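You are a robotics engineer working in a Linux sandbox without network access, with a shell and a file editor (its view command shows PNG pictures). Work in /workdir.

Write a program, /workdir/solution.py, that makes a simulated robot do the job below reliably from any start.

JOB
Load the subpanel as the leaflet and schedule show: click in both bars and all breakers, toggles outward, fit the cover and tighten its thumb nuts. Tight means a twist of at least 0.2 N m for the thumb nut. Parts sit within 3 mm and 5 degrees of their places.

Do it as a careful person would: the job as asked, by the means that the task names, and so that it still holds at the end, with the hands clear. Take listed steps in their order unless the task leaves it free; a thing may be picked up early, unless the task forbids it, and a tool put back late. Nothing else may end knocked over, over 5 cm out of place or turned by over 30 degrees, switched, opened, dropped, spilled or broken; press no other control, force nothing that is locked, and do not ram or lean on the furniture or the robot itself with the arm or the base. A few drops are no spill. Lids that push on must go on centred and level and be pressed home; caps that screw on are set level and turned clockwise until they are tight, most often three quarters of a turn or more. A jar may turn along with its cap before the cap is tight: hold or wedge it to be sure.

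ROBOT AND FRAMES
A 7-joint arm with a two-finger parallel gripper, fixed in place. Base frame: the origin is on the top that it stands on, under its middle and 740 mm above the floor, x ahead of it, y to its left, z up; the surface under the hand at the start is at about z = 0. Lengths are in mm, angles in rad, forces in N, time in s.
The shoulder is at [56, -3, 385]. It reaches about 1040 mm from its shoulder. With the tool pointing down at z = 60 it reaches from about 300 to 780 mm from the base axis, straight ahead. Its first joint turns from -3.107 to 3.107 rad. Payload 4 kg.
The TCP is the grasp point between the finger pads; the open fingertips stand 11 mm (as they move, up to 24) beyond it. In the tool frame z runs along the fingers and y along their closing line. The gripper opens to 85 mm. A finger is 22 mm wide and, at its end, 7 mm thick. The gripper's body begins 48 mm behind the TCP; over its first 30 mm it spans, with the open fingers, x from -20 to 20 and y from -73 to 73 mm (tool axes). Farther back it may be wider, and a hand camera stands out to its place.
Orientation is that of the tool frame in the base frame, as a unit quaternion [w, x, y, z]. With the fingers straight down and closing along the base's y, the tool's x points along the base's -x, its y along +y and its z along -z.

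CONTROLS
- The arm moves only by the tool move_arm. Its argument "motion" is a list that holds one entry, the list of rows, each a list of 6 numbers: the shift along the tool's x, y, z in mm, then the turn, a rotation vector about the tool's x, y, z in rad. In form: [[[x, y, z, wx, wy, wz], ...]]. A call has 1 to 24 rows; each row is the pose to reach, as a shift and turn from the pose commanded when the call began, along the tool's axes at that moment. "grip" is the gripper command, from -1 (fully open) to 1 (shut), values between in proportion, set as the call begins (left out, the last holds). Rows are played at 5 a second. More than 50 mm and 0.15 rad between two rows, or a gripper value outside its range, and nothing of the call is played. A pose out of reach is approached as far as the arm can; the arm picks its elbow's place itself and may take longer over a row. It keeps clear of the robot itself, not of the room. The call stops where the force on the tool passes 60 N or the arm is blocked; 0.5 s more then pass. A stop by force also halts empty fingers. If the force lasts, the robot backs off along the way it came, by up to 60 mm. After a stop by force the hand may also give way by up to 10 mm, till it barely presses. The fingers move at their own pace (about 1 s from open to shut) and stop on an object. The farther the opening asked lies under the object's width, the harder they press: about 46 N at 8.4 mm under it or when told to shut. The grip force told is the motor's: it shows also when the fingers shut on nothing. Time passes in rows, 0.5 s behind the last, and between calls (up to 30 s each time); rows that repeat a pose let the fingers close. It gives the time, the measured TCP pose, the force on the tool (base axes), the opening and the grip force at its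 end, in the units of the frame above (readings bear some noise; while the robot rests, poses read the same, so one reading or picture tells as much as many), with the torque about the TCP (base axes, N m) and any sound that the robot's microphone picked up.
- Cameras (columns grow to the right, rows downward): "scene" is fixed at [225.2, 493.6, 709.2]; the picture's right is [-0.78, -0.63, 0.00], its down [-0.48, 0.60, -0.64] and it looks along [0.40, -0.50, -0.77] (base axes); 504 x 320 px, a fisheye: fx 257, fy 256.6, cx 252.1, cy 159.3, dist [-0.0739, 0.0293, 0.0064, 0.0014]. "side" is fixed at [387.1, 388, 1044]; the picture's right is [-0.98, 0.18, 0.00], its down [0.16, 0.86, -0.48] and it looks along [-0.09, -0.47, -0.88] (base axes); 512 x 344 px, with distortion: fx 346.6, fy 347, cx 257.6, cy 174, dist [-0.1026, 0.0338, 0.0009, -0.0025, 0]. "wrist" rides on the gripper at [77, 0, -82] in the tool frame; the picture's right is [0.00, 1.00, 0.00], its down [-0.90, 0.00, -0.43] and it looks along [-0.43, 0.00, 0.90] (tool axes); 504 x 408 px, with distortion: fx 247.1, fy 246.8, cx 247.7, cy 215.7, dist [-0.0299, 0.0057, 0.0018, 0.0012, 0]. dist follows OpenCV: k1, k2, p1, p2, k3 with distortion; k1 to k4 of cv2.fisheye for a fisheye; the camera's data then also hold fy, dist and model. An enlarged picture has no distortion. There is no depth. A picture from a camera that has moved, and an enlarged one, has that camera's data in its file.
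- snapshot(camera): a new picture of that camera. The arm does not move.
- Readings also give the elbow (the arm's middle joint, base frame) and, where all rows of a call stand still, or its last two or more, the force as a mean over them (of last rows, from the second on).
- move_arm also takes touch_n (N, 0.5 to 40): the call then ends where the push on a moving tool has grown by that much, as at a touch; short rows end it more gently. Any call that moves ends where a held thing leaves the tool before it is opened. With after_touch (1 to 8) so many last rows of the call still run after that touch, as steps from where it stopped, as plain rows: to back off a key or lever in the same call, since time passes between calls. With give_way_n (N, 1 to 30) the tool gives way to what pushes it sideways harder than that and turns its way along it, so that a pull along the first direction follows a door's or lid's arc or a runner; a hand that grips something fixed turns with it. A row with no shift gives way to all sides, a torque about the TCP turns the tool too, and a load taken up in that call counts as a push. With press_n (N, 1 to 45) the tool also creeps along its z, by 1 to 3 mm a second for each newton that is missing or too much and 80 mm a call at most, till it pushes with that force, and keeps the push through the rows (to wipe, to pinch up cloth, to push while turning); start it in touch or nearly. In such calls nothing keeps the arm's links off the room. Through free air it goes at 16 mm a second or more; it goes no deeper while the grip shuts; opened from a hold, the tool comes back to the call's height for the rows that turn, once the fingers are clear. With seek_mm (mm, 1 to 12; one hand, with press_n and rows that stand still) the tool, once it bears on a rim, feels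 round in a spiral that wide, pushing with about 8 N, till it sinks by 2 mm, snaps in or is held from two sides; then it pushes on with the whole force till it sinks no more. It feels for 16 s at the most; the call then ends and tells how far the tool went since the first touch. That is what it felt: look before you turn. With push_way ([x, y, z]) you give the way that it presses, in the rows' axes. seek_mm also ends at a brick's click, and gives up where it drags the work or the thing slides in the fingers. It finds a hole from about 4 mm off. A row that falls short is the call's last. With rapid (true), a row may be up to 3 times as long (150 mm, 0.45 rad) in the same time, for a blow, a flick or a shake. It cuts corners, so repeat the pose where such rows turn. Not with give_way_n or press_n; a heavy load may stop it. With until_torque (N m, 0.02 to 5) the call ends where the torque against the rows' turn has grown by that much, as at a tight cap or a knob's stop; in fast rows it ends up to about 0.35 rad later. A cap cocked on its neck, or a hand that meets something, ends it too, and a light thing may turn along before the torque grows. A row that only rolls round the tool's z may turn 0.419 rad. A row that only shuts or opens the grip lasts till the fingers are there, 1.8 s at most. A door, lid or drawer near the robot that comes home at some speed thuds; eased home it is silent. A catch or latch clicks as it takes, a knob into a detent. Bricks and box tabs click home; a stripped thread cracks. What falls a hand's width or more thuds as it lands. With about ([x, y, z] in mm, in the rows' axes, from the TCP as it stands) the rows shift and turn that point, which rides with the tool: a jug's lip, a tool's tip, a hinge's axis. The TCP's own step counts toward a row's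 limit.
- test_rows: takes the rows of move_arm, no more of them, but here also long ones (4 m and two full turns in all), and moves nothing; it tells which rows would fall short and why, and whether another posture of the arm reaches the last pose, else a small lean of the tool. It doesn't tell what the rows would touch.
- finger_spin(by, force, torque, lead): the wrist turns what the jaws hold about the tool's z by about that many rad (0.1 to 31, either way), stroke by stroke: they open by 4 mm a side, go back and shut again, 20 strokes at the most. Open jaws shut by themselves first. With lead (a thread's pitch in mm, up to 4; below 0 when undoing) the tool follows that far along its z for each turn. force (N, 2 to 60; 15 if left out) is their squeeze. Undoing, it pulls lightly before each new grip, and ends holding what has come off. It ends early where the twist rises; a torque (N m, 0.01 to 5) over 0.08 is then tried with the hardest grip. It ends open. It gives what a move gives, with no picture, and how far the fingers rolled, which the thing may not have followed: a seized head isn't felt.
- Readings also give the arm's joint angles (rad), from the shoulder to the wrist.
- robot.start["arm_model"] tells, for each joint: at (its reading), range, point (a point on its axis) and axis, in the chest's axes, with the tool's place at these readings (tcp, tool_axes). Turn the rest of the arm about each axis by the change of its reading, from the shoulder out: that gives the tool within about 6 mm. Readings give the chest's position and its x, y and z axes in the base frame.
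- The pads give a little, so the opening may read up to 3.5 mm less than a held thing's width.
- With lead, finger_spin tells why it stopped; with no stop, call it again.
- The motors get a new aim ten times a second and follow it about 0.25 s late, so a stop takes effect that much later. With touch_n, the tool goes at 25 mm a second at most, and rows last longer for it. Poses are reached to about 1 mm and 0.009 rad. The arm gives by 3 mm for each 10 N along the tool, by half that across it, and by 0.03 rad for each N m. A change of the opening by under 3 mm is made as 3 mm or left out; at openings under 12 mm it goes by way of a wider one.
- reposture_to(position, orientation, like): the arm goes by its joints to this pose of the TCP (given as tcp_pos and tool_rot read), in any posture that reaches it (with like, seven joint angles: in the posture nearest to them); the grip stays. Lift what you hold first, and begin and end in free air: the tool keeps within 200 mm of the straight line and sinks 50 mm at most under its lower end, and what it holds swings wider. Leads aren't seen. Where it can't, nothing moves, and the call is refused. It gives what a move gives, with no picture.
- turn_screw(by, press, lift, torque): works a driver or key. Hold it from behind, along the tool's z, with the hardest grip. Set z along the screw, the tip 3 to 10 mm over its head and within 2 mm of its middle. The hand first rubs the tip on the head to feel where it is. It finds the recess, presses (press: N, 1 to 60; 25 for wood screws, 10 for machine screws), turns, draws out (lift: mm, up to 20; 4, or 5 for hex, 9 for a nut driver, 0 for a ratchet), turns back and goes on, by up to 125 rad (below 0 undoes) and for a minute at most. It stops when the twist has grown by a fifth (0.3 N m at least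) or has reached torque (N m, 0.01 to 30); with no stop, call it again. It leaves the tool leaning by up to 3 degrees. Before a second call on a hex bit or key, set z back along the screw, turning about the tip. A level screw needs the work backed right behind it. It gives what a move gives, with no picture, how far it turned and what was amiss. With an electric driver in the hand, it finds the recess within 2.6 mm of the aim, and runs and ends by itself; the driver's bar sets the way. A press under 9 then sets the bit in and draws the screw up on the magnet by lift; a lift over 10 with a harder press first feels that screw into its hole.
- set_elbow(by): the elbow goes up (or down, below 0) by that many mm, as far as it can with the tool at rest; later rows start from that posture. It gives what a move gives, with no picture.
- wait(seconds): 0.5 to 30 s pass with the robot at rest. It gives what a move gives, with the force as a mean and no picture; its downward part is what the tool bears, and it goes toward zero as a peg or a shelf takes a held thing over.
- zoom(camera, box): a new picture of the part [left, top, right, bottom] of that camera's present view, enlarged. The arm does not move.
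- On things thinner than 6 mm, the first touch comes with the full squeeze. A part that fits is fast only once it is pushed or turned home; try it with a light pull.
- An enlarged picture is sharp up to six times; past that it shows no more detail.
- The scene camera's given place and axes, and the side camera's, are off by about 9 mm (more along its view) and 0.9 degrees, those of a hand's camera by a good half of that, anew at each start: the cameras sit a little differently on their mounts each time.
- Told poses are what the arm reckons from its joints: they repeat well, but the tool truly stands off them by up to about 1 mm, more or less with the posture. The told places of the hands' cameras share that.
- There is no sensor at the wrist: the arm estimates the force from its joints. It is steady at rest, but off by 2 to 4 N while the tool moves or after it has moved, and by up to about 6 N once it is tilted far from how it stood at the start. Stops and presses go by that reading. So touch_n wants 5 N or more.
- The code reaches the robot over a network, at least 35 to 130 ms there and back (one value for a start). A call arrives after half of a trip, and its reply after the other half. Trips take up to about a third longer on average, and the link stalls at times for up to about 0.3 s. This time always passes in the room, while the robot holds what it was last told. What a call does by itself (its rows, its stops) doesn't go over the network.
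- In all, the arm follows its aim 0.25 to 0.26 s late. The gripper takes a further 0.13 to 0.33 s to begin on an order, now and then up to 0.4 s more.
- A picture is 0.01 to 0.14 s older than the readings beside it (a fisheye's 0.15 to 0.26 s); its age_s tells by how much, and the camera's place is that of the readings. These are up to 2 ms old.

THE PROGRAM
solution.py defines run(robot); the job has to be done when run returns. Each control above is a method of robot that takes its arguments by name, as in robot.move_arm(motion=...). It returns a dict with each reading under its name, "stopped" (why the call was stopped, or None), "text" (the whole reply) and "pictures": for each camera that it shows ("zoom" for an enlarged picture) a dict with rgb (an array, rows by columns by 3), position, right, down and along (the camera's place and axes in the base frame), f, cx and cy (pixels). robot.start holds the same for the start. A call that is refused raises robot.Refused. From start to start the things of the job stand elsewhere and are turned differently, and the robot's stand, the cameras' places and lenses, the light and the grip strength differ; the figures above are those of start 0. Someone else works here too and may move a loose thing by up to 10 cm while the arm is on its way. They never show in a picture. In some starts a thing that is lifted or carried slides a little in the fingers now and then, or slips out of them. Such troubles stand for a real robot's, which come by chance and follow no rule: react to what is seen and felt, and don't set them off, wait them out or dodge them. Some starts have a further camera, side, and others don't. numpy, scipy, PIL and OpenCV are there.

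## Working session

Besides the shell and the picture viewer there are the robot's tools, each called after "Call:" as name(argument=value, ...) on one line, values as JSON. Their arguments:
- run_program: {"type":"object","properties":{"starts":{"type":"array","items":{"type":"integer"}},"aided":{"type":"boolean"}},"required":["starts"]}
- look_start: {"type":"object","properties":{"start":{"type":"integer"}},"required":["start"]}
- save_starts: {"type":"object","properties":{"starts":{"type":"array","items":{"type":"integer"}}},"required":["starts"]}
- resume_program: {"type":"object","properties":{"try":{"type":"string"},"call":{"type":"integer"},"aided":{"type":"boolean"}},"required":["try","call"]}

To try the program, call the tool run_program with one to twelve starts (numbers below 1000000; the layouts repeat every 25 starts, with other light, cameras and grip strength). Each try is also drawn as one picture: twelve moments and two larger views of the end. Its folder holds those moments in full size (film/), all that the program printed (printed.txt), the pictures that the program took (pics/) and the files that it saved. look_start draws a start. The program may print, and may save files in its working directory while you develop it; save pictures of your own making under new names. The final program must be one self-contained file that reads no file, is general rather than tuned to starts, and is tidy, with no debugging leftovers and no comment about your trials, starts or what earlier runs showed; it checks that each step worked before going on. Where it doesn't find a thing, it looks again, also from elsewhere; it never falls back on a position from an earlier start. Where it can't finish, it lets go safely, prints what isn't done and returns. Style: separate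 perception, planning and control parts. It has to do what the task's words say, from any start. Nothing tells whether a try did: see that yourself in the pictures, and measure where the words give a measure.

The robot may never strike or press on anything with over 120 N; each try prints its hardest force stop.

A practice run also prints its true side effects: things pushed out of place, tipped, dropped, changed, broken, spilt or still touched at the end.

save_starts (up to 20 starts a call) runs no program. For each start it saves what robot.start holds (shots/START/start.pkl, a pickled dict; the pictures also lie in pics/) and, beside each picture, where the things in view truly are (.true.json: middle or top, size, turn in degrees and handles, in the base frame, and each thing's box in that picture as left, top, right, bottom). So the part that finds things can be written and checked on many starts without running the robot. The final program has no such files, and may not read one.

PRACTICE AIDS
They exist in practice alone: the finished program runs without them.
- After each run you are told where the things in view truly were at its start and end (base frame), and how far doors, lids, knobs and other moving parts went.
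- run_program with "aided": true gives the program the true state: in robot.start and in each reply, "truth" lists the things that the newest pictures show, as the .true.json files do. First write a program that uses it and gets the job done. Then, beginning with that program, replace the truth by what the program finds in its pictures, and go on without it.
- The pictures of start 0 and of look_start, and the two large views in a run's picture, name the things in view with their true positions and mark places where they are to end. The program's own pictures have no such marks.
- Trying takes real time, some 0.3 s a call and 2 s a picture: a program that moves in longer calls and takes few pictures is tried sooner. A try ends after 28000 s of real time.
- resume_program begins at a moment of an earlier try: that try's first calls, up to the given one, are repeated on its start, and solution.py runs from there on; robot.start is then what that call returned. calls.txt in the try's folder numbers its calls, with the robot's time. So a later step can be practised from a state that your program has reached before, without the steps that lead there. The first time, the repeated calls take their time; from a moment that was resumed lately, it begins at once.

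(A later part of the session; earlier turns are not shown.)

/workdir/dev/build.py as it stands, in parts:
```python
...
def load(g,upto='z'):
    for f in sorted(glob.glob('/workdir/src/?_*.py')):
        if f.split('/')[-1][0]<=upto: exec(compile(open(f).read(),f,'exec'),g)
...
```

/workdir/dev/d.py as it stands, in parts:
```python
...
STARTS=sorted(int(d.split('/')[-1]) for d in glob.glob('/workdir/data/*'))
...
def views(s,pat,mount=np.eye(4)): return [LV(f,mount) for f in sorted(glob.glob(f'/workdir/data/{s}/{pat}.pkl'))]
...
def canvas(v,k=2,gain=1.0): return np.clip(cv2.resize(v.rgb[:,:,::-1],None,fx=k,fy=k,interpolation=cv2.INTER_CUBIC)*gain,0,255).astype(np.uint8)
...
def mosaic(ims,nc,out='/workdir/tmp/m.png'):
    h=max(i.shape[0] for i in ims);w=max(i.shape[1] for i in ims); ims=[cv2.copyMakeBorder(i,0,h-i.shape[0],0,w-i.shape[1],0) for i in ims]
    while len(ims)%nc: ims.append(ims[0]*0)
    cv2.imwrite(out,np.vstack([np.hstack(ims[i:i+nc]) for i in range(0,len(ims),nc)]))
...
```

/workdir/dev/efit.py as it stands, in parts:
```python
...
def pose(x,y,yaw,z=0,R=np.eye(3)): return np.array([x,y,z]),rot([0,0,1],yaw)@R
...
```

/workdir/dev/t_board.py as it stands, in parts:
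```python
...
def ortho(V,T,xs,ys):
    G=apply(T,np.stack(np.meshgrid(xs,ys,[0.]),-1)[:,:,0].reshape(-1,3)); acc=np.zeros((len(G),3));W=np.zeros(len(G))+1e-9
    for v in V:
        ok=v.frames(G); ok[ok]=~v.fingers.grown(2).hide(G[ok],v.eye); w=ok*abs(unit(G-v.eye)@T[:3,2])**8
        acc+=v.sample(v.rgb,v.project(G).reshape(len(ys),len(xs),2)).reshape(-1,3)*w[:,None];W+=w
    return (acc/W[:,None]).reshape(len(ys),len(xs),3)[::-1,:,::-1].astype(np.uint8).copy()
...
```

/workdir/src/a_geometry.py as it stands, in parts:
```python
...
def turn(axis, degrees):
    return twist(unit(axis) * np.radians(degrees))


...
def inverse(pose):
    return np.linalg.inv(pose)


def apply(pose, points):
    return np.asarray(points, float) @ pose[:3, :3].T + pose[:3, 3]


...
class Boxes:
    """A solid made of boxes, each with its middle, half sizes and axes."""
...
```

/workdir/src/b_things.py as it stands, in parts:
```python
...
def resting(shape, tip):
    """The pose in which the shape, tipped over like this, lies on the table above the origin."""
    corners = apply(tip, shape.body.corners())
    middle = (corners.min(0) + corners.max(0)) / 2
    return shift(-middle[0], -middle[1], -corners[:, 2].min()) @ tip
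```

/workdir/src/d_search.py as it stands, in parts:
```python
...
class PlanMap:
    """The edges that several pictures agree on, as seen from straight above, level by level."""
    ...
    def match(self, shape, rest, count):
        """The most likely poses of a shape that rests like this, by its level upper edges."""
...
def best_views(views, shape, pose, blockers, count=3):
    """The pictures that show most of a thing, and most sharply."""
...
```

```bash
cd /workdir && cat dev/d.py dev/build.py dev/lib.py dev/t_big.py dev/t_cal.py; cat solution.py
```

```text
import sys,pickle,glob,json,time; sys.path.insert(0,'/workdir/dev')
import build; build.load(globals())
from layouts import things as truth_things
np.set_printoptions(precision=2,suppress=True,linewidth=200)
STARTS=sorted(int(d.split('/')[-1]) for d in glob.glob('/workdir/data/*'))
def LV(f,mount=np.eye(4)):
    p=pickle.load(open(f if f.endswith('.pkl') else f+'.pkl','rb')); T=np.eye(4); T[:3,:3]=p['rot'];T[:3,3]=p['tcp']
    return View(p,T,p['opening'],mount)
def views(s,pat,mount=np.eye(4)): return [LV(f,mount) for f in sorted(glob.glob(f'/workdir/data/{s}/{pat}.pkl'))]
def true_pose(s,name):
    t=[t for t in truth_things(s) if t['name']==name][0]; return shift(*t['centre'][:2],0)@turn(Z,t['yaw'])
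def canvas(v,k=2,gain=1.0): return np.clip(cv2.resize(v.rgb[:,:,::-1],None,fx=k,fy=k,interpolation=cv2.INTER_CUBIC)*gain,0,255).astype(np.uint8)
def dots(im,v,P,col=(0,255,0),r=0):
    k=im.shape[1]/v.size[0]
    for u,w in np.round((v.project(P)+.5)*k-.5).astype(int):
        if 0<=u<im.shape[1] and 0<=w<im.shape[0]: im[max(w-r,0):w+r+1,max(u-r,0):u+r+1]=col
def draw(im,v,shape,pose,col=(0,255,0),r=0):
    ok=~shape.body.grown(-.15).hide(shape.sharp,apply(inverse(pose),v.eye)); dots(im,v,apply(pose,shape.points[ok]),col,r)
def wire(im,v,B,col=(0,255,255)):
    C=B.corners().reshape(-1,8,3)
    for c in C:
        for i in range(8):
            for b in (1,2,4):
                if not i&b: dots(im,v,np.linspace(c[i],c[i|b],int(np.linalg.norm(c[i]-c[i|b])*2)+2),col)
def mosaic(ims,nc,out='/workdir/tmp/m.png'):
    h=max(i.shape[0] for i in ims);w=max(i.shape[1] for i in ims); ims=[cv2.copyMakeBorder(i,0,h-i.shape[0],0,w-i.shape[1],0) for i in ims]
    while len(ims)%nc: ims.append(ims[0]*0)
    cv2.imwrite(out,np.vstack([np.hstack(ims[i:i+nc]) for i in range(0,len(ims),nc)]))
def show6(T): return np.r_[T[:3,3],np.degrees(rotvec(T))]
import glob,sys
def source(upto='z'):
    return ''.join(open(f).read() for f in sorted(glob.glob('/workdir/src/?_*.py')) if f.split('/')[-1][0]<=upto)
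def load(g,upto='z'):
    for f in sorted(glob.glob('/workdir/src/?_*.py')):
        if f.split('/')[-1][0]<=upto: exec(compile(open(f).read(),f,'exec'),g)
if __name__=='__main__':
    s=source().rstrip()+'\n'
    if len(sys.argv)>1: s+='\n\n'+open(sys.argv[1]).read()
    open('/workdir/solution.py','w').write(s); compile(s,'solution.py','exec'); print(len(s.split('\n')),'lines')
import numpy as np, cv2, pickle, time
from scipy.spatial.transform import Rotation as Rot
np.set_printoptions(precision=2,suppress=True,linewidth=200)
def unit(v):
    v=np.asarray(v,float); return v/np.linalg.norm(v)
def R_of(r):
    q=r['tool_rot']; return Rot.from_quat([q[1],q[2],q[3],q[0]]).as_matrix()
def quat(R):
    q=Rot.from_matrix(R).as_quat(); return [float(q[3]),float(q[0]),float(q[1]),float(q[2])]
def rot(axis,deg):
    return Rot.from_rotvec(unit(axis)*np.radians(deg)).as_matrix()
def frame(z,x):
    z=unit(z); x=unit(np.asarray(x,float)-z*np.dot(x,z)); return np.column_stack([x,np.cross(z,x),z])
def down(yaw):
    "tool down, camera side (tool x) pointing to direction yaw"
    a=np.radians(yaw); return frame([0,0,-1],[np.cos(a),np.sin(a),0])
CAM_P=np.array([77,0,-82.]); CAM_R=np.array([[0,1,0],[-.902,0,-.4317],[-.4317,0,.902]]).T
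class Arm:
    def __init__(s,robot):
        s.r=robot; s.take(robot.start); s.p=s.pos.copy(); s.R=s.rot.copy(); s.n=0
    def take(s,r):
        if 'tcp_pos' in r:
            s.last=r; s.pos=np.array(r['tcp_pos'],float); s.rot=R_of(r)
        if 'truth' in r: s.truth=r['truth']
        return r
    def show(s,tag='',q=False):
        r=s.last
        extra=[l.replace("the force on the tool changed by as much as was asked; the commanded pose now lies on the row's line, as far along as the tool got","touch")[:250] for l in r['text'].split('\n') if not l.startswith(('time','tcp_pos','tool_rot','ft_force','torque','opening','finger_force','joint','elbow','chest','mean f'))]
        f=lambda v,n=1:' '.join(f'{x:.{n}f}' for x in v)
        print(f"[{tag}] t={r['time']} p={f(s.pos)} e={f(s.pos-s.p)} re={f(np.degrees(Rot.from_matrix(s.rot@s.R.T).as_rotvec()))} F={f(r['ft_force'])} T={f(r['torque'],2)} op={r['opening']} gf={r['finger_force']}",f(r['joint angles'],2) if q else '',*extra)
    def rows(s,poses,step=45,ang=0.14):
        out=[];p0,R0=s.p,s.R
        for p,R in poses:
            p=np.asarray(p,float)
            rv=Rot.from_matrix(R0.T@R).as_rotvec()
            n=max(1,int(np.ceil(max(np.linalg.norm(p-p0)/step,np.linalg.norm(rv)/ang))))
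            for i in range(1,n+1):
                out.append((p0+(p-p0)*i/n,R0@Rot.from_rotvec(rv*i/n).as_matrix()))
            p0,R0=p,R
        return out
    def play(s,rows,**kw):
        for i in range(0,len(rows),20):
            ch=rows[i:i+20]
            m=[[float(v) for v in np.r_[s.R.T@(p-s.p),Rot.from_matrix(s.R.T@R).as_rotvec()]] for p,R in ch]
            r=s.take(s.r.move_arm(motion=[m],**kw))
            s.p,s.R=ch[-1]
            if r['stopped'] or 'press_n' in kw or 'give_way_n' in kw:
                s.p,s.R=s.pos.copy(),s.rot.copy()
                if r['stopped']: break
        return r
    def go(s,p=None,R=None,step=45,ang=0.14,hold=0,**kw):
        p=s.p if p is None else np.asarray(p,float); R=s.R if R is None else R
        rows=s.rows([(p,R)],step,ang); rows+= [rows[-1]]*hold
        return s.play(rows,**kw)
    def grip(s,mm,hold=0):
        return s.go(grip=float(np.clip(1-2*mm/85,-1,1)),hold=hold)
    def repost(s,p,R,like=None):
        kw={} if like is None else {'like':[float(v) for v in like]}
        r=s.take(s.r.reposture_to(position=[float(v) for v in p],orientation=quat(R),**kw)); s.p=np.array(p,float); s.R=R
        return r
    def look(s,target,eye,up=(0,0,1)):
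        a=unit(np.array(target,float)-eye); right=unit(np.cross(a,up)); dn=np.cross(a,right)
        R=np.column_stack([right,dn,a])@CAM_R.T
        return np.array(eye,float)-R@CAM_P,R
    def snap(s,cam='wrist',tag=None):
        r=s.take(s.r.snapshot(camera=cam)); p=r['pictures'][cam]; s.save(p,tag,cam); return p
    def zoom(s,box,cam='wrist',tag=None):
        r=s.take(s.r.zoom(camera=cam,box=[float(v) for v in box])); p=r['pictures']['zoom']; s.save(p,tag,cam); return p
    def save(s,p,tag,cam):
        if tag:
            d=dict(p); d['tcp']=s.pos; d['rot']=s.rot; d['cam']=cam; d['truth']=getattr(s,'truth',None); d['opening']=s.last['opening']
            pickle.dump(d,open(f'{tag}.pkl','wb')); cv2.imwrite(f'{tag}.png',p['rgb'][:,:,::-1])
    def zoom_at(s,pic,P,size,cam='wrist',tag=None):
        u,v=project(pic,P); h,w=pic['rgb'].shape[:2]
        a=size/2; b=a*h/w
        u=np.clip(u,a,w-a); v=np.clip(v,b,h-b)
        return s.zoom([u-a,v-b,u+a,v+b],cam,tag)
def project(pic,P):
    P=np.asarray(P,float); d=P-pic['position']
    x=d@pic['right'];y=d@pic['down'];z=d@pic['along']
    x=x/z;y=y/z
    k=pic.get('dist')
    if k is not None:
        r2=x*x+y*y
        if pic['model']=='fisheye':
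            r=np.sqrt(r2)+1e-12; t=np.arctan(r); s=t*(1+k[0]*t**2+k[1]*t**4+k[2]*t**6+k[3]*t**8)/r; x=x*s;y=y*s
        else:
            s=1+k[0]*r2+k[1]*r2**2+k[4]*r2**3
            x,y=x*s+2*k[2]*x*y+k[3]*(r2+2*x*x), y*s+k[2]*(r2+2*y*y)+2*k[3]*x*y
    return np.stack([pic['f']*x+pic['cx'],pic.get('fy',pic['f'])*y+pic['cy']],-1)

# ---- kinematics (zero pose screws)
JP=np.array([[60,0,256.5],[60,-5.4,384.8],[60,-11.8,595.2],[60,-5.4,805.6],[60,1.0,1014],[60,1.2,1119.9],[60,1.3,1287.4]])
JA=np.array([[0,0,1],[0,1,0],[0,0,-1],[0,1,0],[0,0,-1],[0,1,0],[0,0,-1.]])
T0=np.array([60,1.3,1429.4]); X0=np.diag([-1,-1,1.])
LO=np.array([-3.054,-2.199,-3.054,.035,-3.054,-2.042,-3.054]);HI=np.array([3.054,2.199,3.054,2.531,3.054,2.042,3.054])
def _r(a,t):
    K=np.array([[0,-a[2],a[1]],[a[2],0,-a[0]],[-a[1],a[0],0]]); return np.eye(3)+np.sin(t)*K+(1-np.cos(t))*K@K
def fk(q):
    R=np.eye(3);t=np.zeros(3);P=[];A=[]
    for i in range(7):
        P.append(R@JP[i]+t);A.append(R@JA[i]); Ri=_r(JA[i],q[i]); t=t+R@(JP[i]-Ri@JP[i]); R=R@Ri
    return R@T0+t,R@X0,np.array(P),np.array(A)
def ik(p,R,q0,n=60,m=0.03):
    q=np.array(q0,float)
    for it in range(n):
        t,X,P,A=fk(q); e=np.r_[(p-t)/300,Rot.from_matrix(R@X.T).as_rotvec()]
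        J=np.vstack([np.cross(A,t-P).T/300,A.T])
        if np.linalg.norm(e)<1e-3 and it>0: return q,True
        dq=J.T@np.linalg.solve(J@J.T+1e-3*np.eye(6),e); dq*=min(1,0.4/np.abs(dq).max())
        q=np.clip(q+dq,LO+m,HI-m)
    return q,False
def best_q(p,R):
    w=p-R[:,2]*309.5; a=np.arctan2(w[1],w[0]-60); out=[]
    for q7 in(-2,0,2):
      for q5,q6 in((0,1),(0,-1),(1.3,1),(-1.3,1)):
        q,ok=ik(p,R,[a,.5,0,1.6,q5,q6,q7])
        if ok: out.append((abs(q[2])*2+max(0,abs(q[4])-1.5)+max(0,abs(q[6])-2.2)*2+(q[1]<-.6)*5,q))
    return min(out,key=lambda o:o[0])[1] if out else None

SH=np.array([60,0,384.8]); L1,L2,L3=420.8,314.3,309.5
def aik(p,R):
    w=p-R[:,2]*L3-SH; r=np.hypot(w[0],w[1]); d=np.linalg.norm(w); q1=np.arctan2(w[1],w[0])
    c=(d*d-L1*L1-L2*L2)/(2*L1*L2)
    q4=np.arccos(np.clip(c,-1,1)); q2=np.arctan2(r,w[2])-np.arctan2(L2*np.sin(q4),L1+L2*np.cos(q4))
    M=(_r([0,0,1],q1)@_r([0,1,0],q2+q4)).T@R@X0
    q6=np.arccos(M[2,2]); a=np.arctan2(M[1,2],M[0,2]); b=np.arctan2(M[2,1],-M[2,0])
    return np.array([q1,q2,0,q4,-a,q6,-b])
def jmove(a,p,R,**kw):
    q0=np.array(a.last['joint angles']); q1=aik(p,R); S=np.linspace(0,1,200)
    F=[fk(q0+(q1-q0)*s)[:2] for s in S]
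    e0=a.p-F[0][0]; e1=p-F[-1][0]
    c=np.r_[0,np.cumsum([max(np.linalg.norm(F[i+1][0]-F[i][0])/46,np.linalg.norm(Rot.from_matrix(F[i][1].T@F[i+1][1]).as_rotvec())/.135) for i in range(199)])]
    n=int(np.ceil(c[-1])); rows=[]
    for s in np.interp(np.arange(1,n+1)/n*c[-1],c,S):
        t,X=fk(q0+(q1-q0)*s)[:2]; rows.append((t+e0*(1-s)+e1*s,X))
    rows[-1]=(p,R); r=a.play(rows,**kw); print('want',q1,'n',n); return r
from d import *
M=pickle.load(open('tmp/cal.pkl','rb')); I=np.eye(4); B={}
for s in STARTS:
    m,T=M[s]; V=views(s,'r?'); t0=time.time()
    pm=PlanMap(V,(-450,-850),(950,950),6.); c=pm.match(PANEL,I,3); t1=time.time()-t0
    out=f"{s} {t1:.1f}s panel {[round(f.score,2) for f in c]} {show6(inverse(T)@c[0].pose)[[0,1,5]].round()}"
    for v in V: v.remount(m)
    t0=time.time(); pm=PlanMap(V,(-450,-850),(950,950),5.); B[s]={}
    for n,S,r in(('cover',COVER,10),('leaf',LEAFLET,30),('sched',SCHEDULE_BOARD,30)):
        c=pm.match(S,I,5); F=[fit(S,f.pose,best_views(V,S,f.pose,Boxes()),FLAT,r) for f in c]; i=int(np.argmax([f.score for f in F])); B[s][n]=F[i].pose
        out+=f" | {n} #{i} {c[i].score:.2f} {[round(float(f.score),2) for f in F]} {show6(inverse(T)@F[i].pose)[[0,1,5]].round()}"
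    print(out.replace('np.float64',''),round(time.time()-t0,1))
pickle.dump(B,open('tmp/big.pkl','wb'))
from d import *
P=panel_shape(); print(len(P.points)); M={}
for s in STARTS:
    V=views(s,'z?'); T=true_pose(s,'subpanel'); t0=time.time()
    m,f=calibrate(P,shift(6,-5,0)@T@turn(Z,1),V); t0=time.time()-t0
    each=[show6(inverse(f.pose)@fit(P,f.pose,[v],freedom([10*X,10*Y,10*Z],[10*Z]),1.2).pose)[[0,1,2,5]] for v in V]
    print(s,show6(m),round(f.score,2),show6(inverse(T)@f.pose)[[0,1,5]],'sd',np.std(each,0),round(t0,2)); M[s]=(m,f.pose)
pickle.dump(M,open('/workdir/tmp/cal.pkl','wb'))
ims=[]
for v in V[:2]:
    im=canvas(v); draw(im,v,Shape(P.body,1.5,drawn=P.drawn),f.pose); wire(im,v,v.fingers); ims.append(im)
mosaic(ims,2)
import sys; sys.path.insert(0,'/workdir/dev')
from lib import *
def view(eye,yaw):
    a=np.radians(yaw); up=np.array([np.cos(a),np.sin(a),0]); al=np.array([0,0,-1.]); right=np.cross(al,up)
    R=np.column_stack([right,-up,al])@np.linalg.inv(CAM_R); u,_,vt=np.linalg.svd(R); R=u@vt
    return np.array(eye,float)-R@CAM_P,R
def run(robot):
    sys.stdout=open("log.txt","w",buffering=1)
    a=Arm(robot); t0=time.time()
    a.go(p=[*a.p[:2],400])
    azs=[-105,-70,-35,0,35,70,105]
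    if a.p[1]>0: azs=azs[::-1]
    T={}
    for az in azs:
        c,s=np.cos(np.radians(az)),np.sin(np.radians(az))
        jmove(a,*view([60+450*c,450*s,500],az)); a.show(f'r{az}',True); a.snap(tag=f'r{azs.index(az) if azs[0]<0 else 6-azs.index(az)}')
        for t in a.truth if isinstance(a.truth,list) else a.truth['things']: T[(t['name'],tuple(np.round(t['centre'],-1)))]=t
    pan=[t for t in T.values() if t['name']=='subpanel'][0]; c=np.array(pan['centre']); az=np.degrees(np.arctan2(c[1],c[0]-60))
    for i,d in enumerate((-80,-150,80,150)):
        u=np.array([np.cos(np.radians(az+d)),np.sin(np.radians(az+d))]); o=np.array([np.cos(np.radians(az)),np.sin(np.radians(az))])
        jmove(a,*view([*(c[:2]-u*50+o*(20 if abs(d)<90 else -60)),380],az+d)); a.show(f'p{d}',True); p=a.snap(tag=f'p{i}'); a.zoom_at(p,c,290,tag=f'z{i}')
    print(time.time()-t0)
```

```bash
cd /workdir && cat > dev/t_ring.py <<'E'
from d import *
s=int(sys.argv[1]); V=views(s,'r?'); mosaic([canvas(v,1) for v in V]+[canvas(views(s,'z0')[0],1)],4)
E
python dev/t_ring.py 8; cat dev/layouts.py | head -30; cat dev/t_board.py | head -40; ls shots/8 shots/8/pics; python -c "
import json;d=json.load(open('/workdir/shots/8/pics/000_scene.true.json'));print(json.dumps(d)[:2500])"
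```

```text
import json,glob,numpy as np,cv2
def things(s):
    T={}
    for f in glob.glob(f'/workdir/shots/{s}/pics/*.true.json'):
        for t in json.load(open(f))['things']: T[(t['name'],tuple(t['centre']))]=t
    return list(T.values())
if __name__=='__main__':
    ims=[]
    for s in range(25):
        im=np.full((400,300,3),255,np.uint8); f=lambda x,y:(int((x+350)/4),int(200-y/4.4))
        f=lambda x,y:(int((x+350)/4.2),int(200-y/4.2))
        for t in things(s):
            c=np.array(t['centre']);sz=t['size'];a=np.radians(t['yaw'])
            if 'breaker' in t['name'] and t['tilt']>45: sz=[76,68]
            R=np.array([[np.cos(a),-np.sin(a)],[np.sin(a),np.cos(a)]])
            P=np.array([[1,1],[1,-1],[-1,-1],[-1,1]])*np.array(sz[:2])/2@R.T+c[:2]
            col=(0,0,0) if 'breaker' in t['name'] else (0,0,255) if 'bar' in t['name'] else (255,0,0) if 'cover' in t['name'] else (0,150,0)
            cv2.polylines(im,[np.array([f(*p) for p in P])],True,col,1 if t['tilt']>45 else 2)
        cv2.circle(im,f(60,0),15,(128,128,128),-1); cv2.putText(im,f'{s} n={len(things(s))}',(4,16),0,.6,(0,0,0),1); im[-1]=0;im[:,-1]=0
        ims.append(im)
    while len(ims)%7: ims.append(im*0+255)
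    cv2.imwrite('/workdir/tmp/lay.png',np.vstack([np.hstack(ims[i:i+7]) for i in range(0,len(ims),7)]))
from d import *
M=pickle.load(open('tmp/cal.pkl','rb'))
def rays(v,uv):
    K=np.array([[v.focal[0],0,v.centre[0]],[0,v.focal[1],v.centre[1]],[0,0,1]])
    n=cv2.undistortPoints(np.array(uv,float).reshape(-1,1,2),K,np.array(v.distortion,float)).reshape(-1,2); return unit(np.c_[n,np.ones(len(n))]@v.pose[:3,:3].T)
def cloud(V):
    sift=cv2.SIFT_create(contrastThreshold=.02,enable_precise_upscale=True); F=[]
    for v in V:
        k,d=sift.detectAndCompute(cv2.cvtColor(v.rgb,cv2.COLOR_RGB2GRAY),None); F.append((rays(v,[q.pt for q in k]),d))
    P=[]
    for i,j in itertools.combinations(range(len(V)),2):
        m=np.array([(a.queryIdx,a.trainIdx) for a,b in cv2.BFMatcher().knnMatch(F[i][1],F[j][1],k=2) if a.distance<.8*b.distance])
        a,b=F[i][0][m[:,0]],F[j][0][m[:,1]]; t=V[j].eye-V[i].eye; c=np.cross(a,b); cc=(c*c).sum(1)+1e-12
        s=(np.cross(t,b)*c).sum(1)/cc; ok=(abs(c@t)/np.sqrt(cc)<1.5)&(s>100)&(cc>.03); P.append((V[i].eye+a*s[:,None])[ok])
    return np.vstack(P)
def ortho(V,T,xs,ys):
    G=apply(T,np.stack(np.meshgrid(xs,ys,[0.]),-1)[:,:,0].reshape(-1,3)); acc=np.zeros((len(G),3));W=np.zeros(len(G))+1e-9
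    for v in V:
        ok=v.frames(G); ok[ok]=~v.fingers.grown(2).hide(G[ok],v.eye); w=ok*abs(unit(G-v.eye)@T[:3,2])**8
        acc+=v.sample(v.rgb,v.project(G).reshape(len(ys),len(xs),2)).reshape(-1,3)*w[:,None];W+=w
    return (acc/W[:,None]).reshape(len(ys),len(xs),3)[::-1,:,::-1].astype(np.uint8).copy()
if __name__=='__main__':
  ims=[]
  for s in (0,13,8,15):
    m,T=M[s]; V=views(s,'r?',m); P=apply(inverse(T),cloud(V)); P=P[(P[:,2]>30)&(P[:,1]>150)&(P[:,2]<450)&(P[:,1]<500)]
    for sel in (abs(P[:,0])<200,(P[:,0]<-270)&(P[:,0]>-520)):
        Q=P[sel]; best=[]
        for _ in range(200):
            a=Q[np.random.choice(len(Q),3,False)]; n=unit(np.cross(a[1]-a[0],a[2]-a[0])); k=abs((Q-a[0])@n)<2
            if k.sum()>len(best): best=Q[k]
        c=best.mean(0); n=np.linalg.svd(best-c)[2][2]; n*=np.sign(n[2]); x=unit(np.cross(Z,n)); up=np.cross(n,x); o=c-up*c[2]/up[2]; o=o+x*((0 if Q[0,0]>-250 else -380)-o[0])/x[0]
        print(s,len(Q),len(best),'foot',o,'yaw',bearing(x).round(1),'lean',np.degrees(np.arcsin(n[2])).round(1))
        im=ortho(V,T@frame(o,x,n),np.arange(-300,300.),np.arange(-50,450.)); im[49::50,::4]=(0,255,0); im[::4,::50]=(0,255,0); ims.append(im)
  mosaic(ims,4)
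shots/8:
pics
start.pkl

shots/8/pics:
000_scene.json
000_scene.png
000_scene.true.json
000_side.json
000_side.png
000_side.true.json
000_wrist.json
000_wrist.png
000_wrist.true.json
{"time_s": 0.0, "things": [{"name": "subpanel", "centre": [310.0, 100.0, 42.0], "size": [290.0, 250.0, 84.0], "yaw": -90.0, "tilt": 0, "foot_top_z": [0.0, 84.0], "box": [136, 11, 267, 125]}, {"name": "panel cover", "centre": [254.0, -234.0, 9.0], "size": [290.0, 250.0, 18.0], "yaw": -92.0, "tilt": 0, "foot_top_z": [0.0, 18.0], "box": [211, -19, 303, 37]}, {"name": "neutral bar", "centre": [469.0, -1.0, 7.0], "size": [14.0, 140.0, 18.0], "yaw": 7.0, "tilt": 90, "foot_top_z": [0.0, 14.0]}, {"name": "ground bar", "centre": [503.0, -310.0, 7.0], "size": [14.0, 90.0, 18.0], "yaw": -79.0, "tilt": 90, "foot_top_z": [0.0, 14.0], "box": [192, -18, 216, -11]}, {"name": "dryer breaker", "centre": [370.0, 407.0, 25.0], "size": [76.0, 50.0, 68.0], "yaw": -4.0, "tilt": 90, "foot_top_z": [0.0, 50.0], "box": [116, 143, 155, 180]}, {"name": "fifteen amp breaker", "centre": [284.0, 457.0, 34.0], "size": [76.0, 25.0, 68.0], "yaw": -88.0, "tilt": 0, "foot_top_z": [0.0, 68.0], "box": [147, 171, 173, 209]}, {"name": "ground fault breaker", "centre": [96.0, 306.0, 12.0], "size": [76.0, 25.0, 68.0], "yaw": -78.0, "tilt": 90, "foot_top_z": [0.0, 25.0], "box": [244, 135, 276, 171]}, {"name": "fifteen amp breaker", "centre": [240.0, 633.0, 12.0], "size": [76.0, 25.0, 68.0], "yaw": -148.0, "tilt": 90, "foot_top_z": [0.0, 25.0], "box": [134, 249, 176, 289]}, {"name": "fifteen amp breaker", "centre": [200.0, 503.0, 12.0], "size": [76.0, 25.0, 68.0], "yaw": -44.0, "tilt": 90, "foot_top_z": [0.0, 25.0], "box": [167, 204, 206, 247]}, {"name": "ground fault breaker", "centre": [462.0, 301.0, 12.0], "size": [76.0, 25.0, 68.0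], "yaw": 42.0, "tilt": 90, "foot_top_z": [0.0, 25.0], "box": [114, 101, 145, 132]}, {"name": "twenty amp breaker", "centre": [486.0, 587.0, 12.0], "size": [76.0, 25.0, 68.0], "yaw": -151.0, "tilt": 90, "foot_top_z": [0.0, 25.0], "box": [68, 194, 97, 227]}, {"name": "arc fault breaker", "centre": [88.0, 418.0, 12.0], "size": [76.0, 25.0, 68.0], "yaw": -173.0, "tilt": 90, "foot_top_z": [0.0, 25.0], "box": [231, 182, 270, 219]}, {"name": "twenty amp breaker", "centre": [350.0, 561.0, 12.0], "size": [76.0, 25.0, 68.0], "yaw": -99.0, "tilt": 90, "foot_top_z": [0.0, 25.0], "box": [104, 201, 139, 241]}, {"name": "range breaker", "centre": [491.0, 477.0, 25.0], "size": [76.0, 50.0, 68.0], "yaw": 100.0, "tilt": 90, "foot_top_z": [0.0, 50.0], "box": [78, 152, 110, 190]}, {"name": "arc fault breaker", "centre": [212.0, 317.0, 12.0], "size": [76.0, 25.0, 68.0], "yaw": 119.0, "tilt"
```

View /workdir/tmp/m.png

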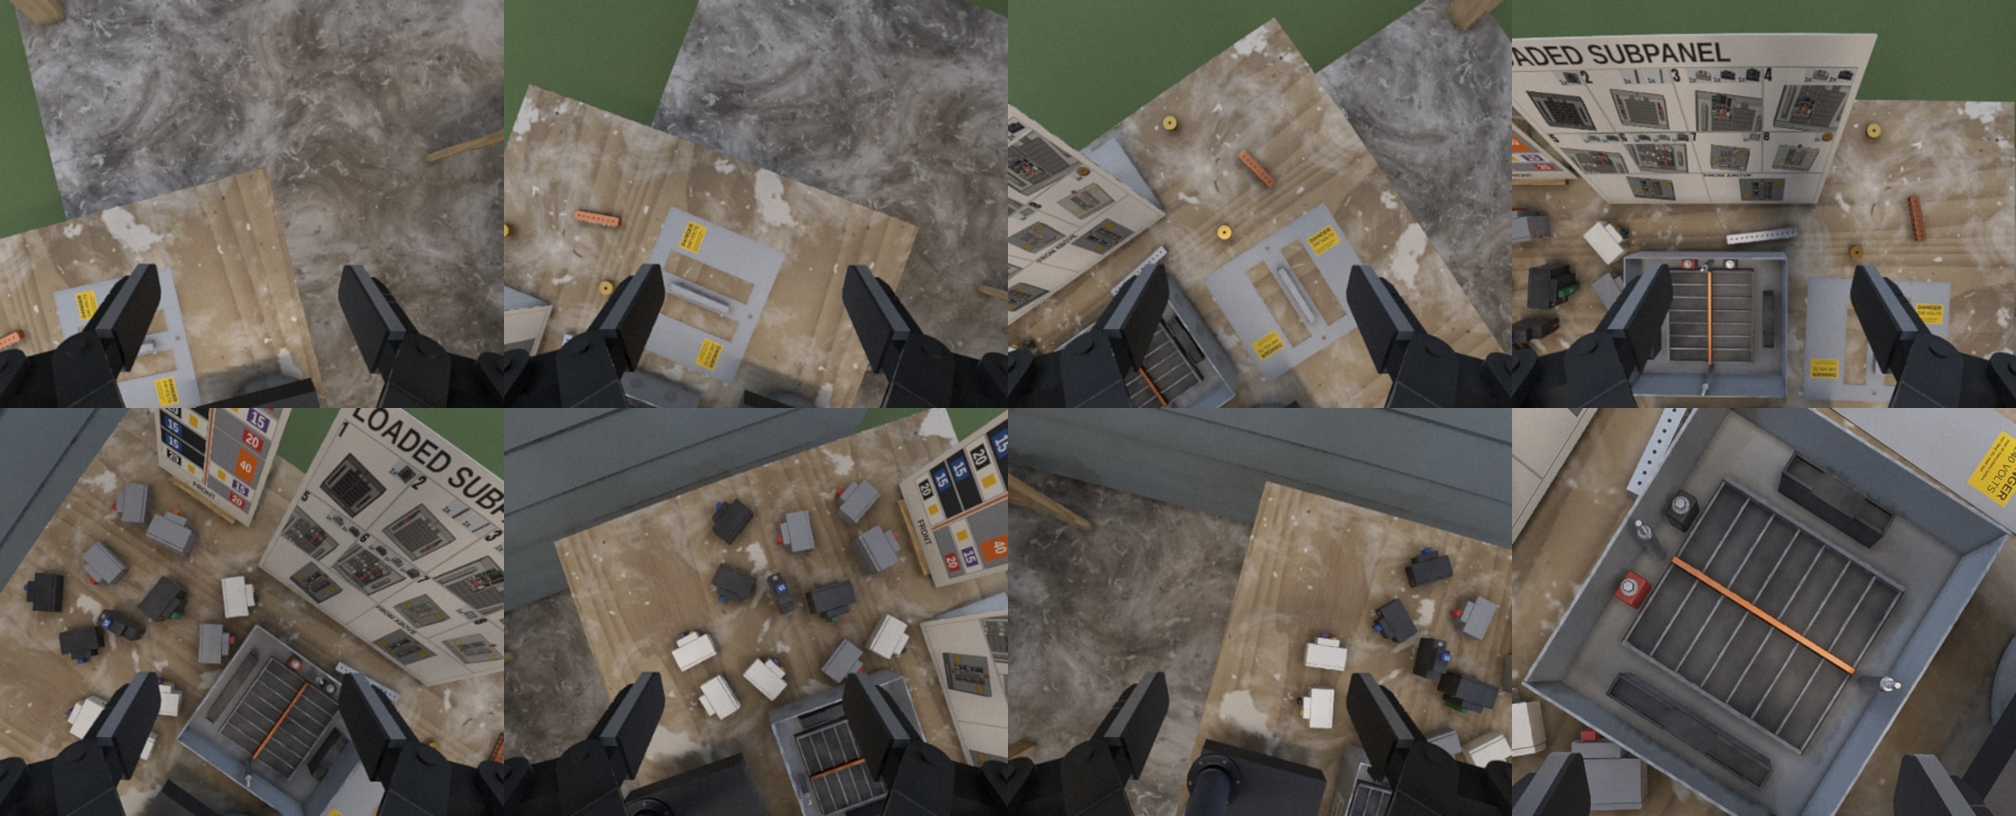

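```bash
cd /workdir && cat > dev/t_small.py <<'E'
from d import *
M=pickle.load(open('tmp/cal.pkl','rb')); I=np.eye(4)
for s in map(int,sys.argv[1:]):
    m,T=M[s]; V=views(s,'r?',m); t0=time.time()
    pm=PlanMap(V,(-350,-700),(850,900),3.); C=[]
    for n,S,tips,cnt in(('S',SINGLE,[I,turn(X,90),turn(X,-90)],20),('D',DOUBLE,[I,turn(X,90),turn(X,-90)],8),('L',LONG_BAR,[I,turn(Y,90)],8),('G',SHORT_BAR,[I,turn(Y,90)],8),('N',NUT,[I],12)):
        for k,tip in enumerate(tips):
            C+=[(n+str(k),S,f) for f in pm.match(S,resting(S,tip),cnt)]
    t1=time.time()-t0; R=[]
    for n,S,f in C:
        g=fit(S,f.pose,best_views(V,S,f.pose,Boxes()),FLAT,5); R.append((g.score,f.score,n,S,g))
    print(s,'t',round(t1,1),round(time.time()-t0,1),len(C))
    tr=[t for t in truth_things(s) if 'breaker' in t['name'] or 'bar' in t['name']]
    used=set()
    for t in tr:
        near=[(i,r) for i,r in enumerate(R) if np.linalg.norm(apply(r[4].pose,r[3].middle)[:2]-t['centre'][:2])<25]; used|={i for i,_ in near}
        print('  ',t['name'][:9].ljust(9),t['tilt'],' '.join(f'{r[2]}:{r[1]:.2f}/{r[0]:.2f}' for _,r in sorted(near,key=lambda o:-o[1][0]-o[1][1])[:5]))
    print('   false',' '.join(f'{r[2]}:{r[1]:.2f}/{r[0]:.2f}@{apply(inverse(T),r[4].pose[:3,3])[:2].round()}' for r in sorted([r for i,r in enumerate(R) if i not in used],key=lambda r:-r[0]-r[1])[:9]))
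E
python dev/t_small.py 8 0 15
```

```text
8 t 1.3 2.9 128
   neutral b 90 G1:0.75/0.80 L1:0.76/0.78 G1:0.72/0.79 G1:0.70/0.76 G0:0.76/0.61
   ground ba 90 
   dryer bre 90 
   fifteen a 0 S0:0.38/0.48 N0:0.32/0.15
   ground fa 90 S2:0.67/0.53 S1:0.67/0.51 D2:0.53/0.26 D1:0.51/0.24
   fifteen a 90 
   fifteen a 90 
   ground fa 90 S2:0.72/0.58 S1:0.70/0.56
   twenty am 90 S1:0.54/0.49 S2:0.52/0.47
   arc fault 90 S1:0.65/0.61 S2:0.66/0.60 D1:0.54/0.34 D2:0.51/0.34 D1:0.53/0.32
   twenty am 90 S1:0.56/0.46 S2:0.56/0.43
   range bre 90 D1:0.48/0.51 D2:0.48/0.49
   arc fault 90 S1:0.69/0.63 S2:0.69/0.62 D2:0.65/0.42 D1:0.66/0.38 D0:0.37/0.24
   twenty am 90 S1:0.63/0.55 S2:0.56/0.55
   false N0:0.82/0.81@[288. 128.] N0:0.79/0.78@[321. 369.] G1:0.69/0.69@[128. 155.] G1:0.64/0.71@[105. 112.] G1:0.65/0.67@[ 66. 147.] G1:0.68/0.62@[ 74. 128.] G1:0.67/0.61@[ 83. 129.] L1:0.64/0.62@[ 79. 129.] L1:0.64/0.58@[ 49. 128.]
0 t 1.2 2.9 128
   neutral b 90 
   ground ba 0 G0:0.63/0.72
   dryer bre 90 
   fifteen a 90 
   ground fa 0 
   fifteen a 90 S2:0.50/0.64 S1:0.51/0.59
   fifteen a 90 
   ground fa 90 S2:0.68/0.69 S1:0.67/0.64 D2:0.53/0.35 D1:0.50/0.34 D0:0.34/0.23
   twenty am 90 S1:0.56/0.67 S2:0.54/0.65
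   arc fault 90 S2:0.66/0.64 S1:0.63/0.66
   twenty am 90 S1:0.65/0.68 S2:0.61/0.64 D2:0.58/0.53 D1:0.59/0.49 D0:0.34/0.39
   range bre 90 D1:0.65/0.64 D2:0.62/0.57
   arc fault 90 S1:0.67/0.69 S2:0.68/0.64 S1:0.50/0.42 S2:0.48/0.41 D2:0.51/0.26
   twenty am 90 S1:0.61/0.64 S2:0.62/0.61 S2:0.49/0.50 S1:0.48/0.48
   false N0:0.78/0.82@[ 70. 165.] N0:0.69/0.80@[439. 140.] G0:0.68/0.54@[351. -89.] G0:0.67/0.55@[366. -60.] G0:0.68/0.52@[358. -76.] G0:0.62/0.56@[353. -56.] L0:0.66/0.51@[363. -67.] L0:0.70/0.47@[-352.  269.] G1:0.60/0.56@[361. -94.]
15 t 1.2 2.9 128
   neutral b 90 L1:0.83/0.66 G1:0.79/0.60 L0:0.82/0.52 G1:0.74/0.59 G1:0.73/0.59
   ground ba 90 G1:0.69/0.64
   dryer bre 90 
   fifteen a 0 S0:0.45/0.52
   ground fa 90 S2:0.69/0.59 S1:0.66/0.57 D2:0.47/0.28 D1:0.45/0.27
   fifteen a 90 
   fifteen a 0 S0:0.40/0.47
   ground fa 90 S2:0.65/0.55 S1:0.64/0.53
   twenty am 90 S1:0.53/0.53 S2:0.53/0.51
   arc fault 90 S1:0.65/0.62 S2:0.62/0.60 D2:0.57/0.40 D1:0.57/0.34 D0:0.35/0.26
   twenty am 90 
   range bre 0 D0:0.52/0.55 S0:0.35/0.44 D0:0.40/0.34 S0:0.33/0.35
   arc fault 90 S2:0.65/0.60 S1:0.63/0.61
   twenty am 90 S1:0.60/0.48 S2:0.60/0.46
   false N0:0.79/0.72@[ 71. 194.] N0:0.66/0.71@[182. 170.] G1:0.75/0.61@[384. 358.] L0:0.76/0.60@[ 68. 121.] L0:0.74/0.60@[ 46. 121.] G0:0.71/0.61@[ 55. 121.] G0:0.70/0.61@[ 79. 121.] G0:0.71/0.61@[ 71. 121.] G0:0.72/0.59@[ 93. 121.]
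```

```bash
cd /workdir && cat > dev/t_ring.py <<'E'
from d import *
from t_board import ortho
M=pickle.load(open('tmp/cal.pkl','rb')); ims=[]
for s in STARTS:
    m,T=M[s]; V=views(s,'r?',m); im=ortho(V,T,np.arange(-700,650,2.),np.arange(-420,450,2.)); cv2.putText(im,str(s),(5,25),0,1,(0,0,255),2); ims.append(im)
mosaic(ims,3)
E
python dev/t_ring.py
```

```text
(no output)
```

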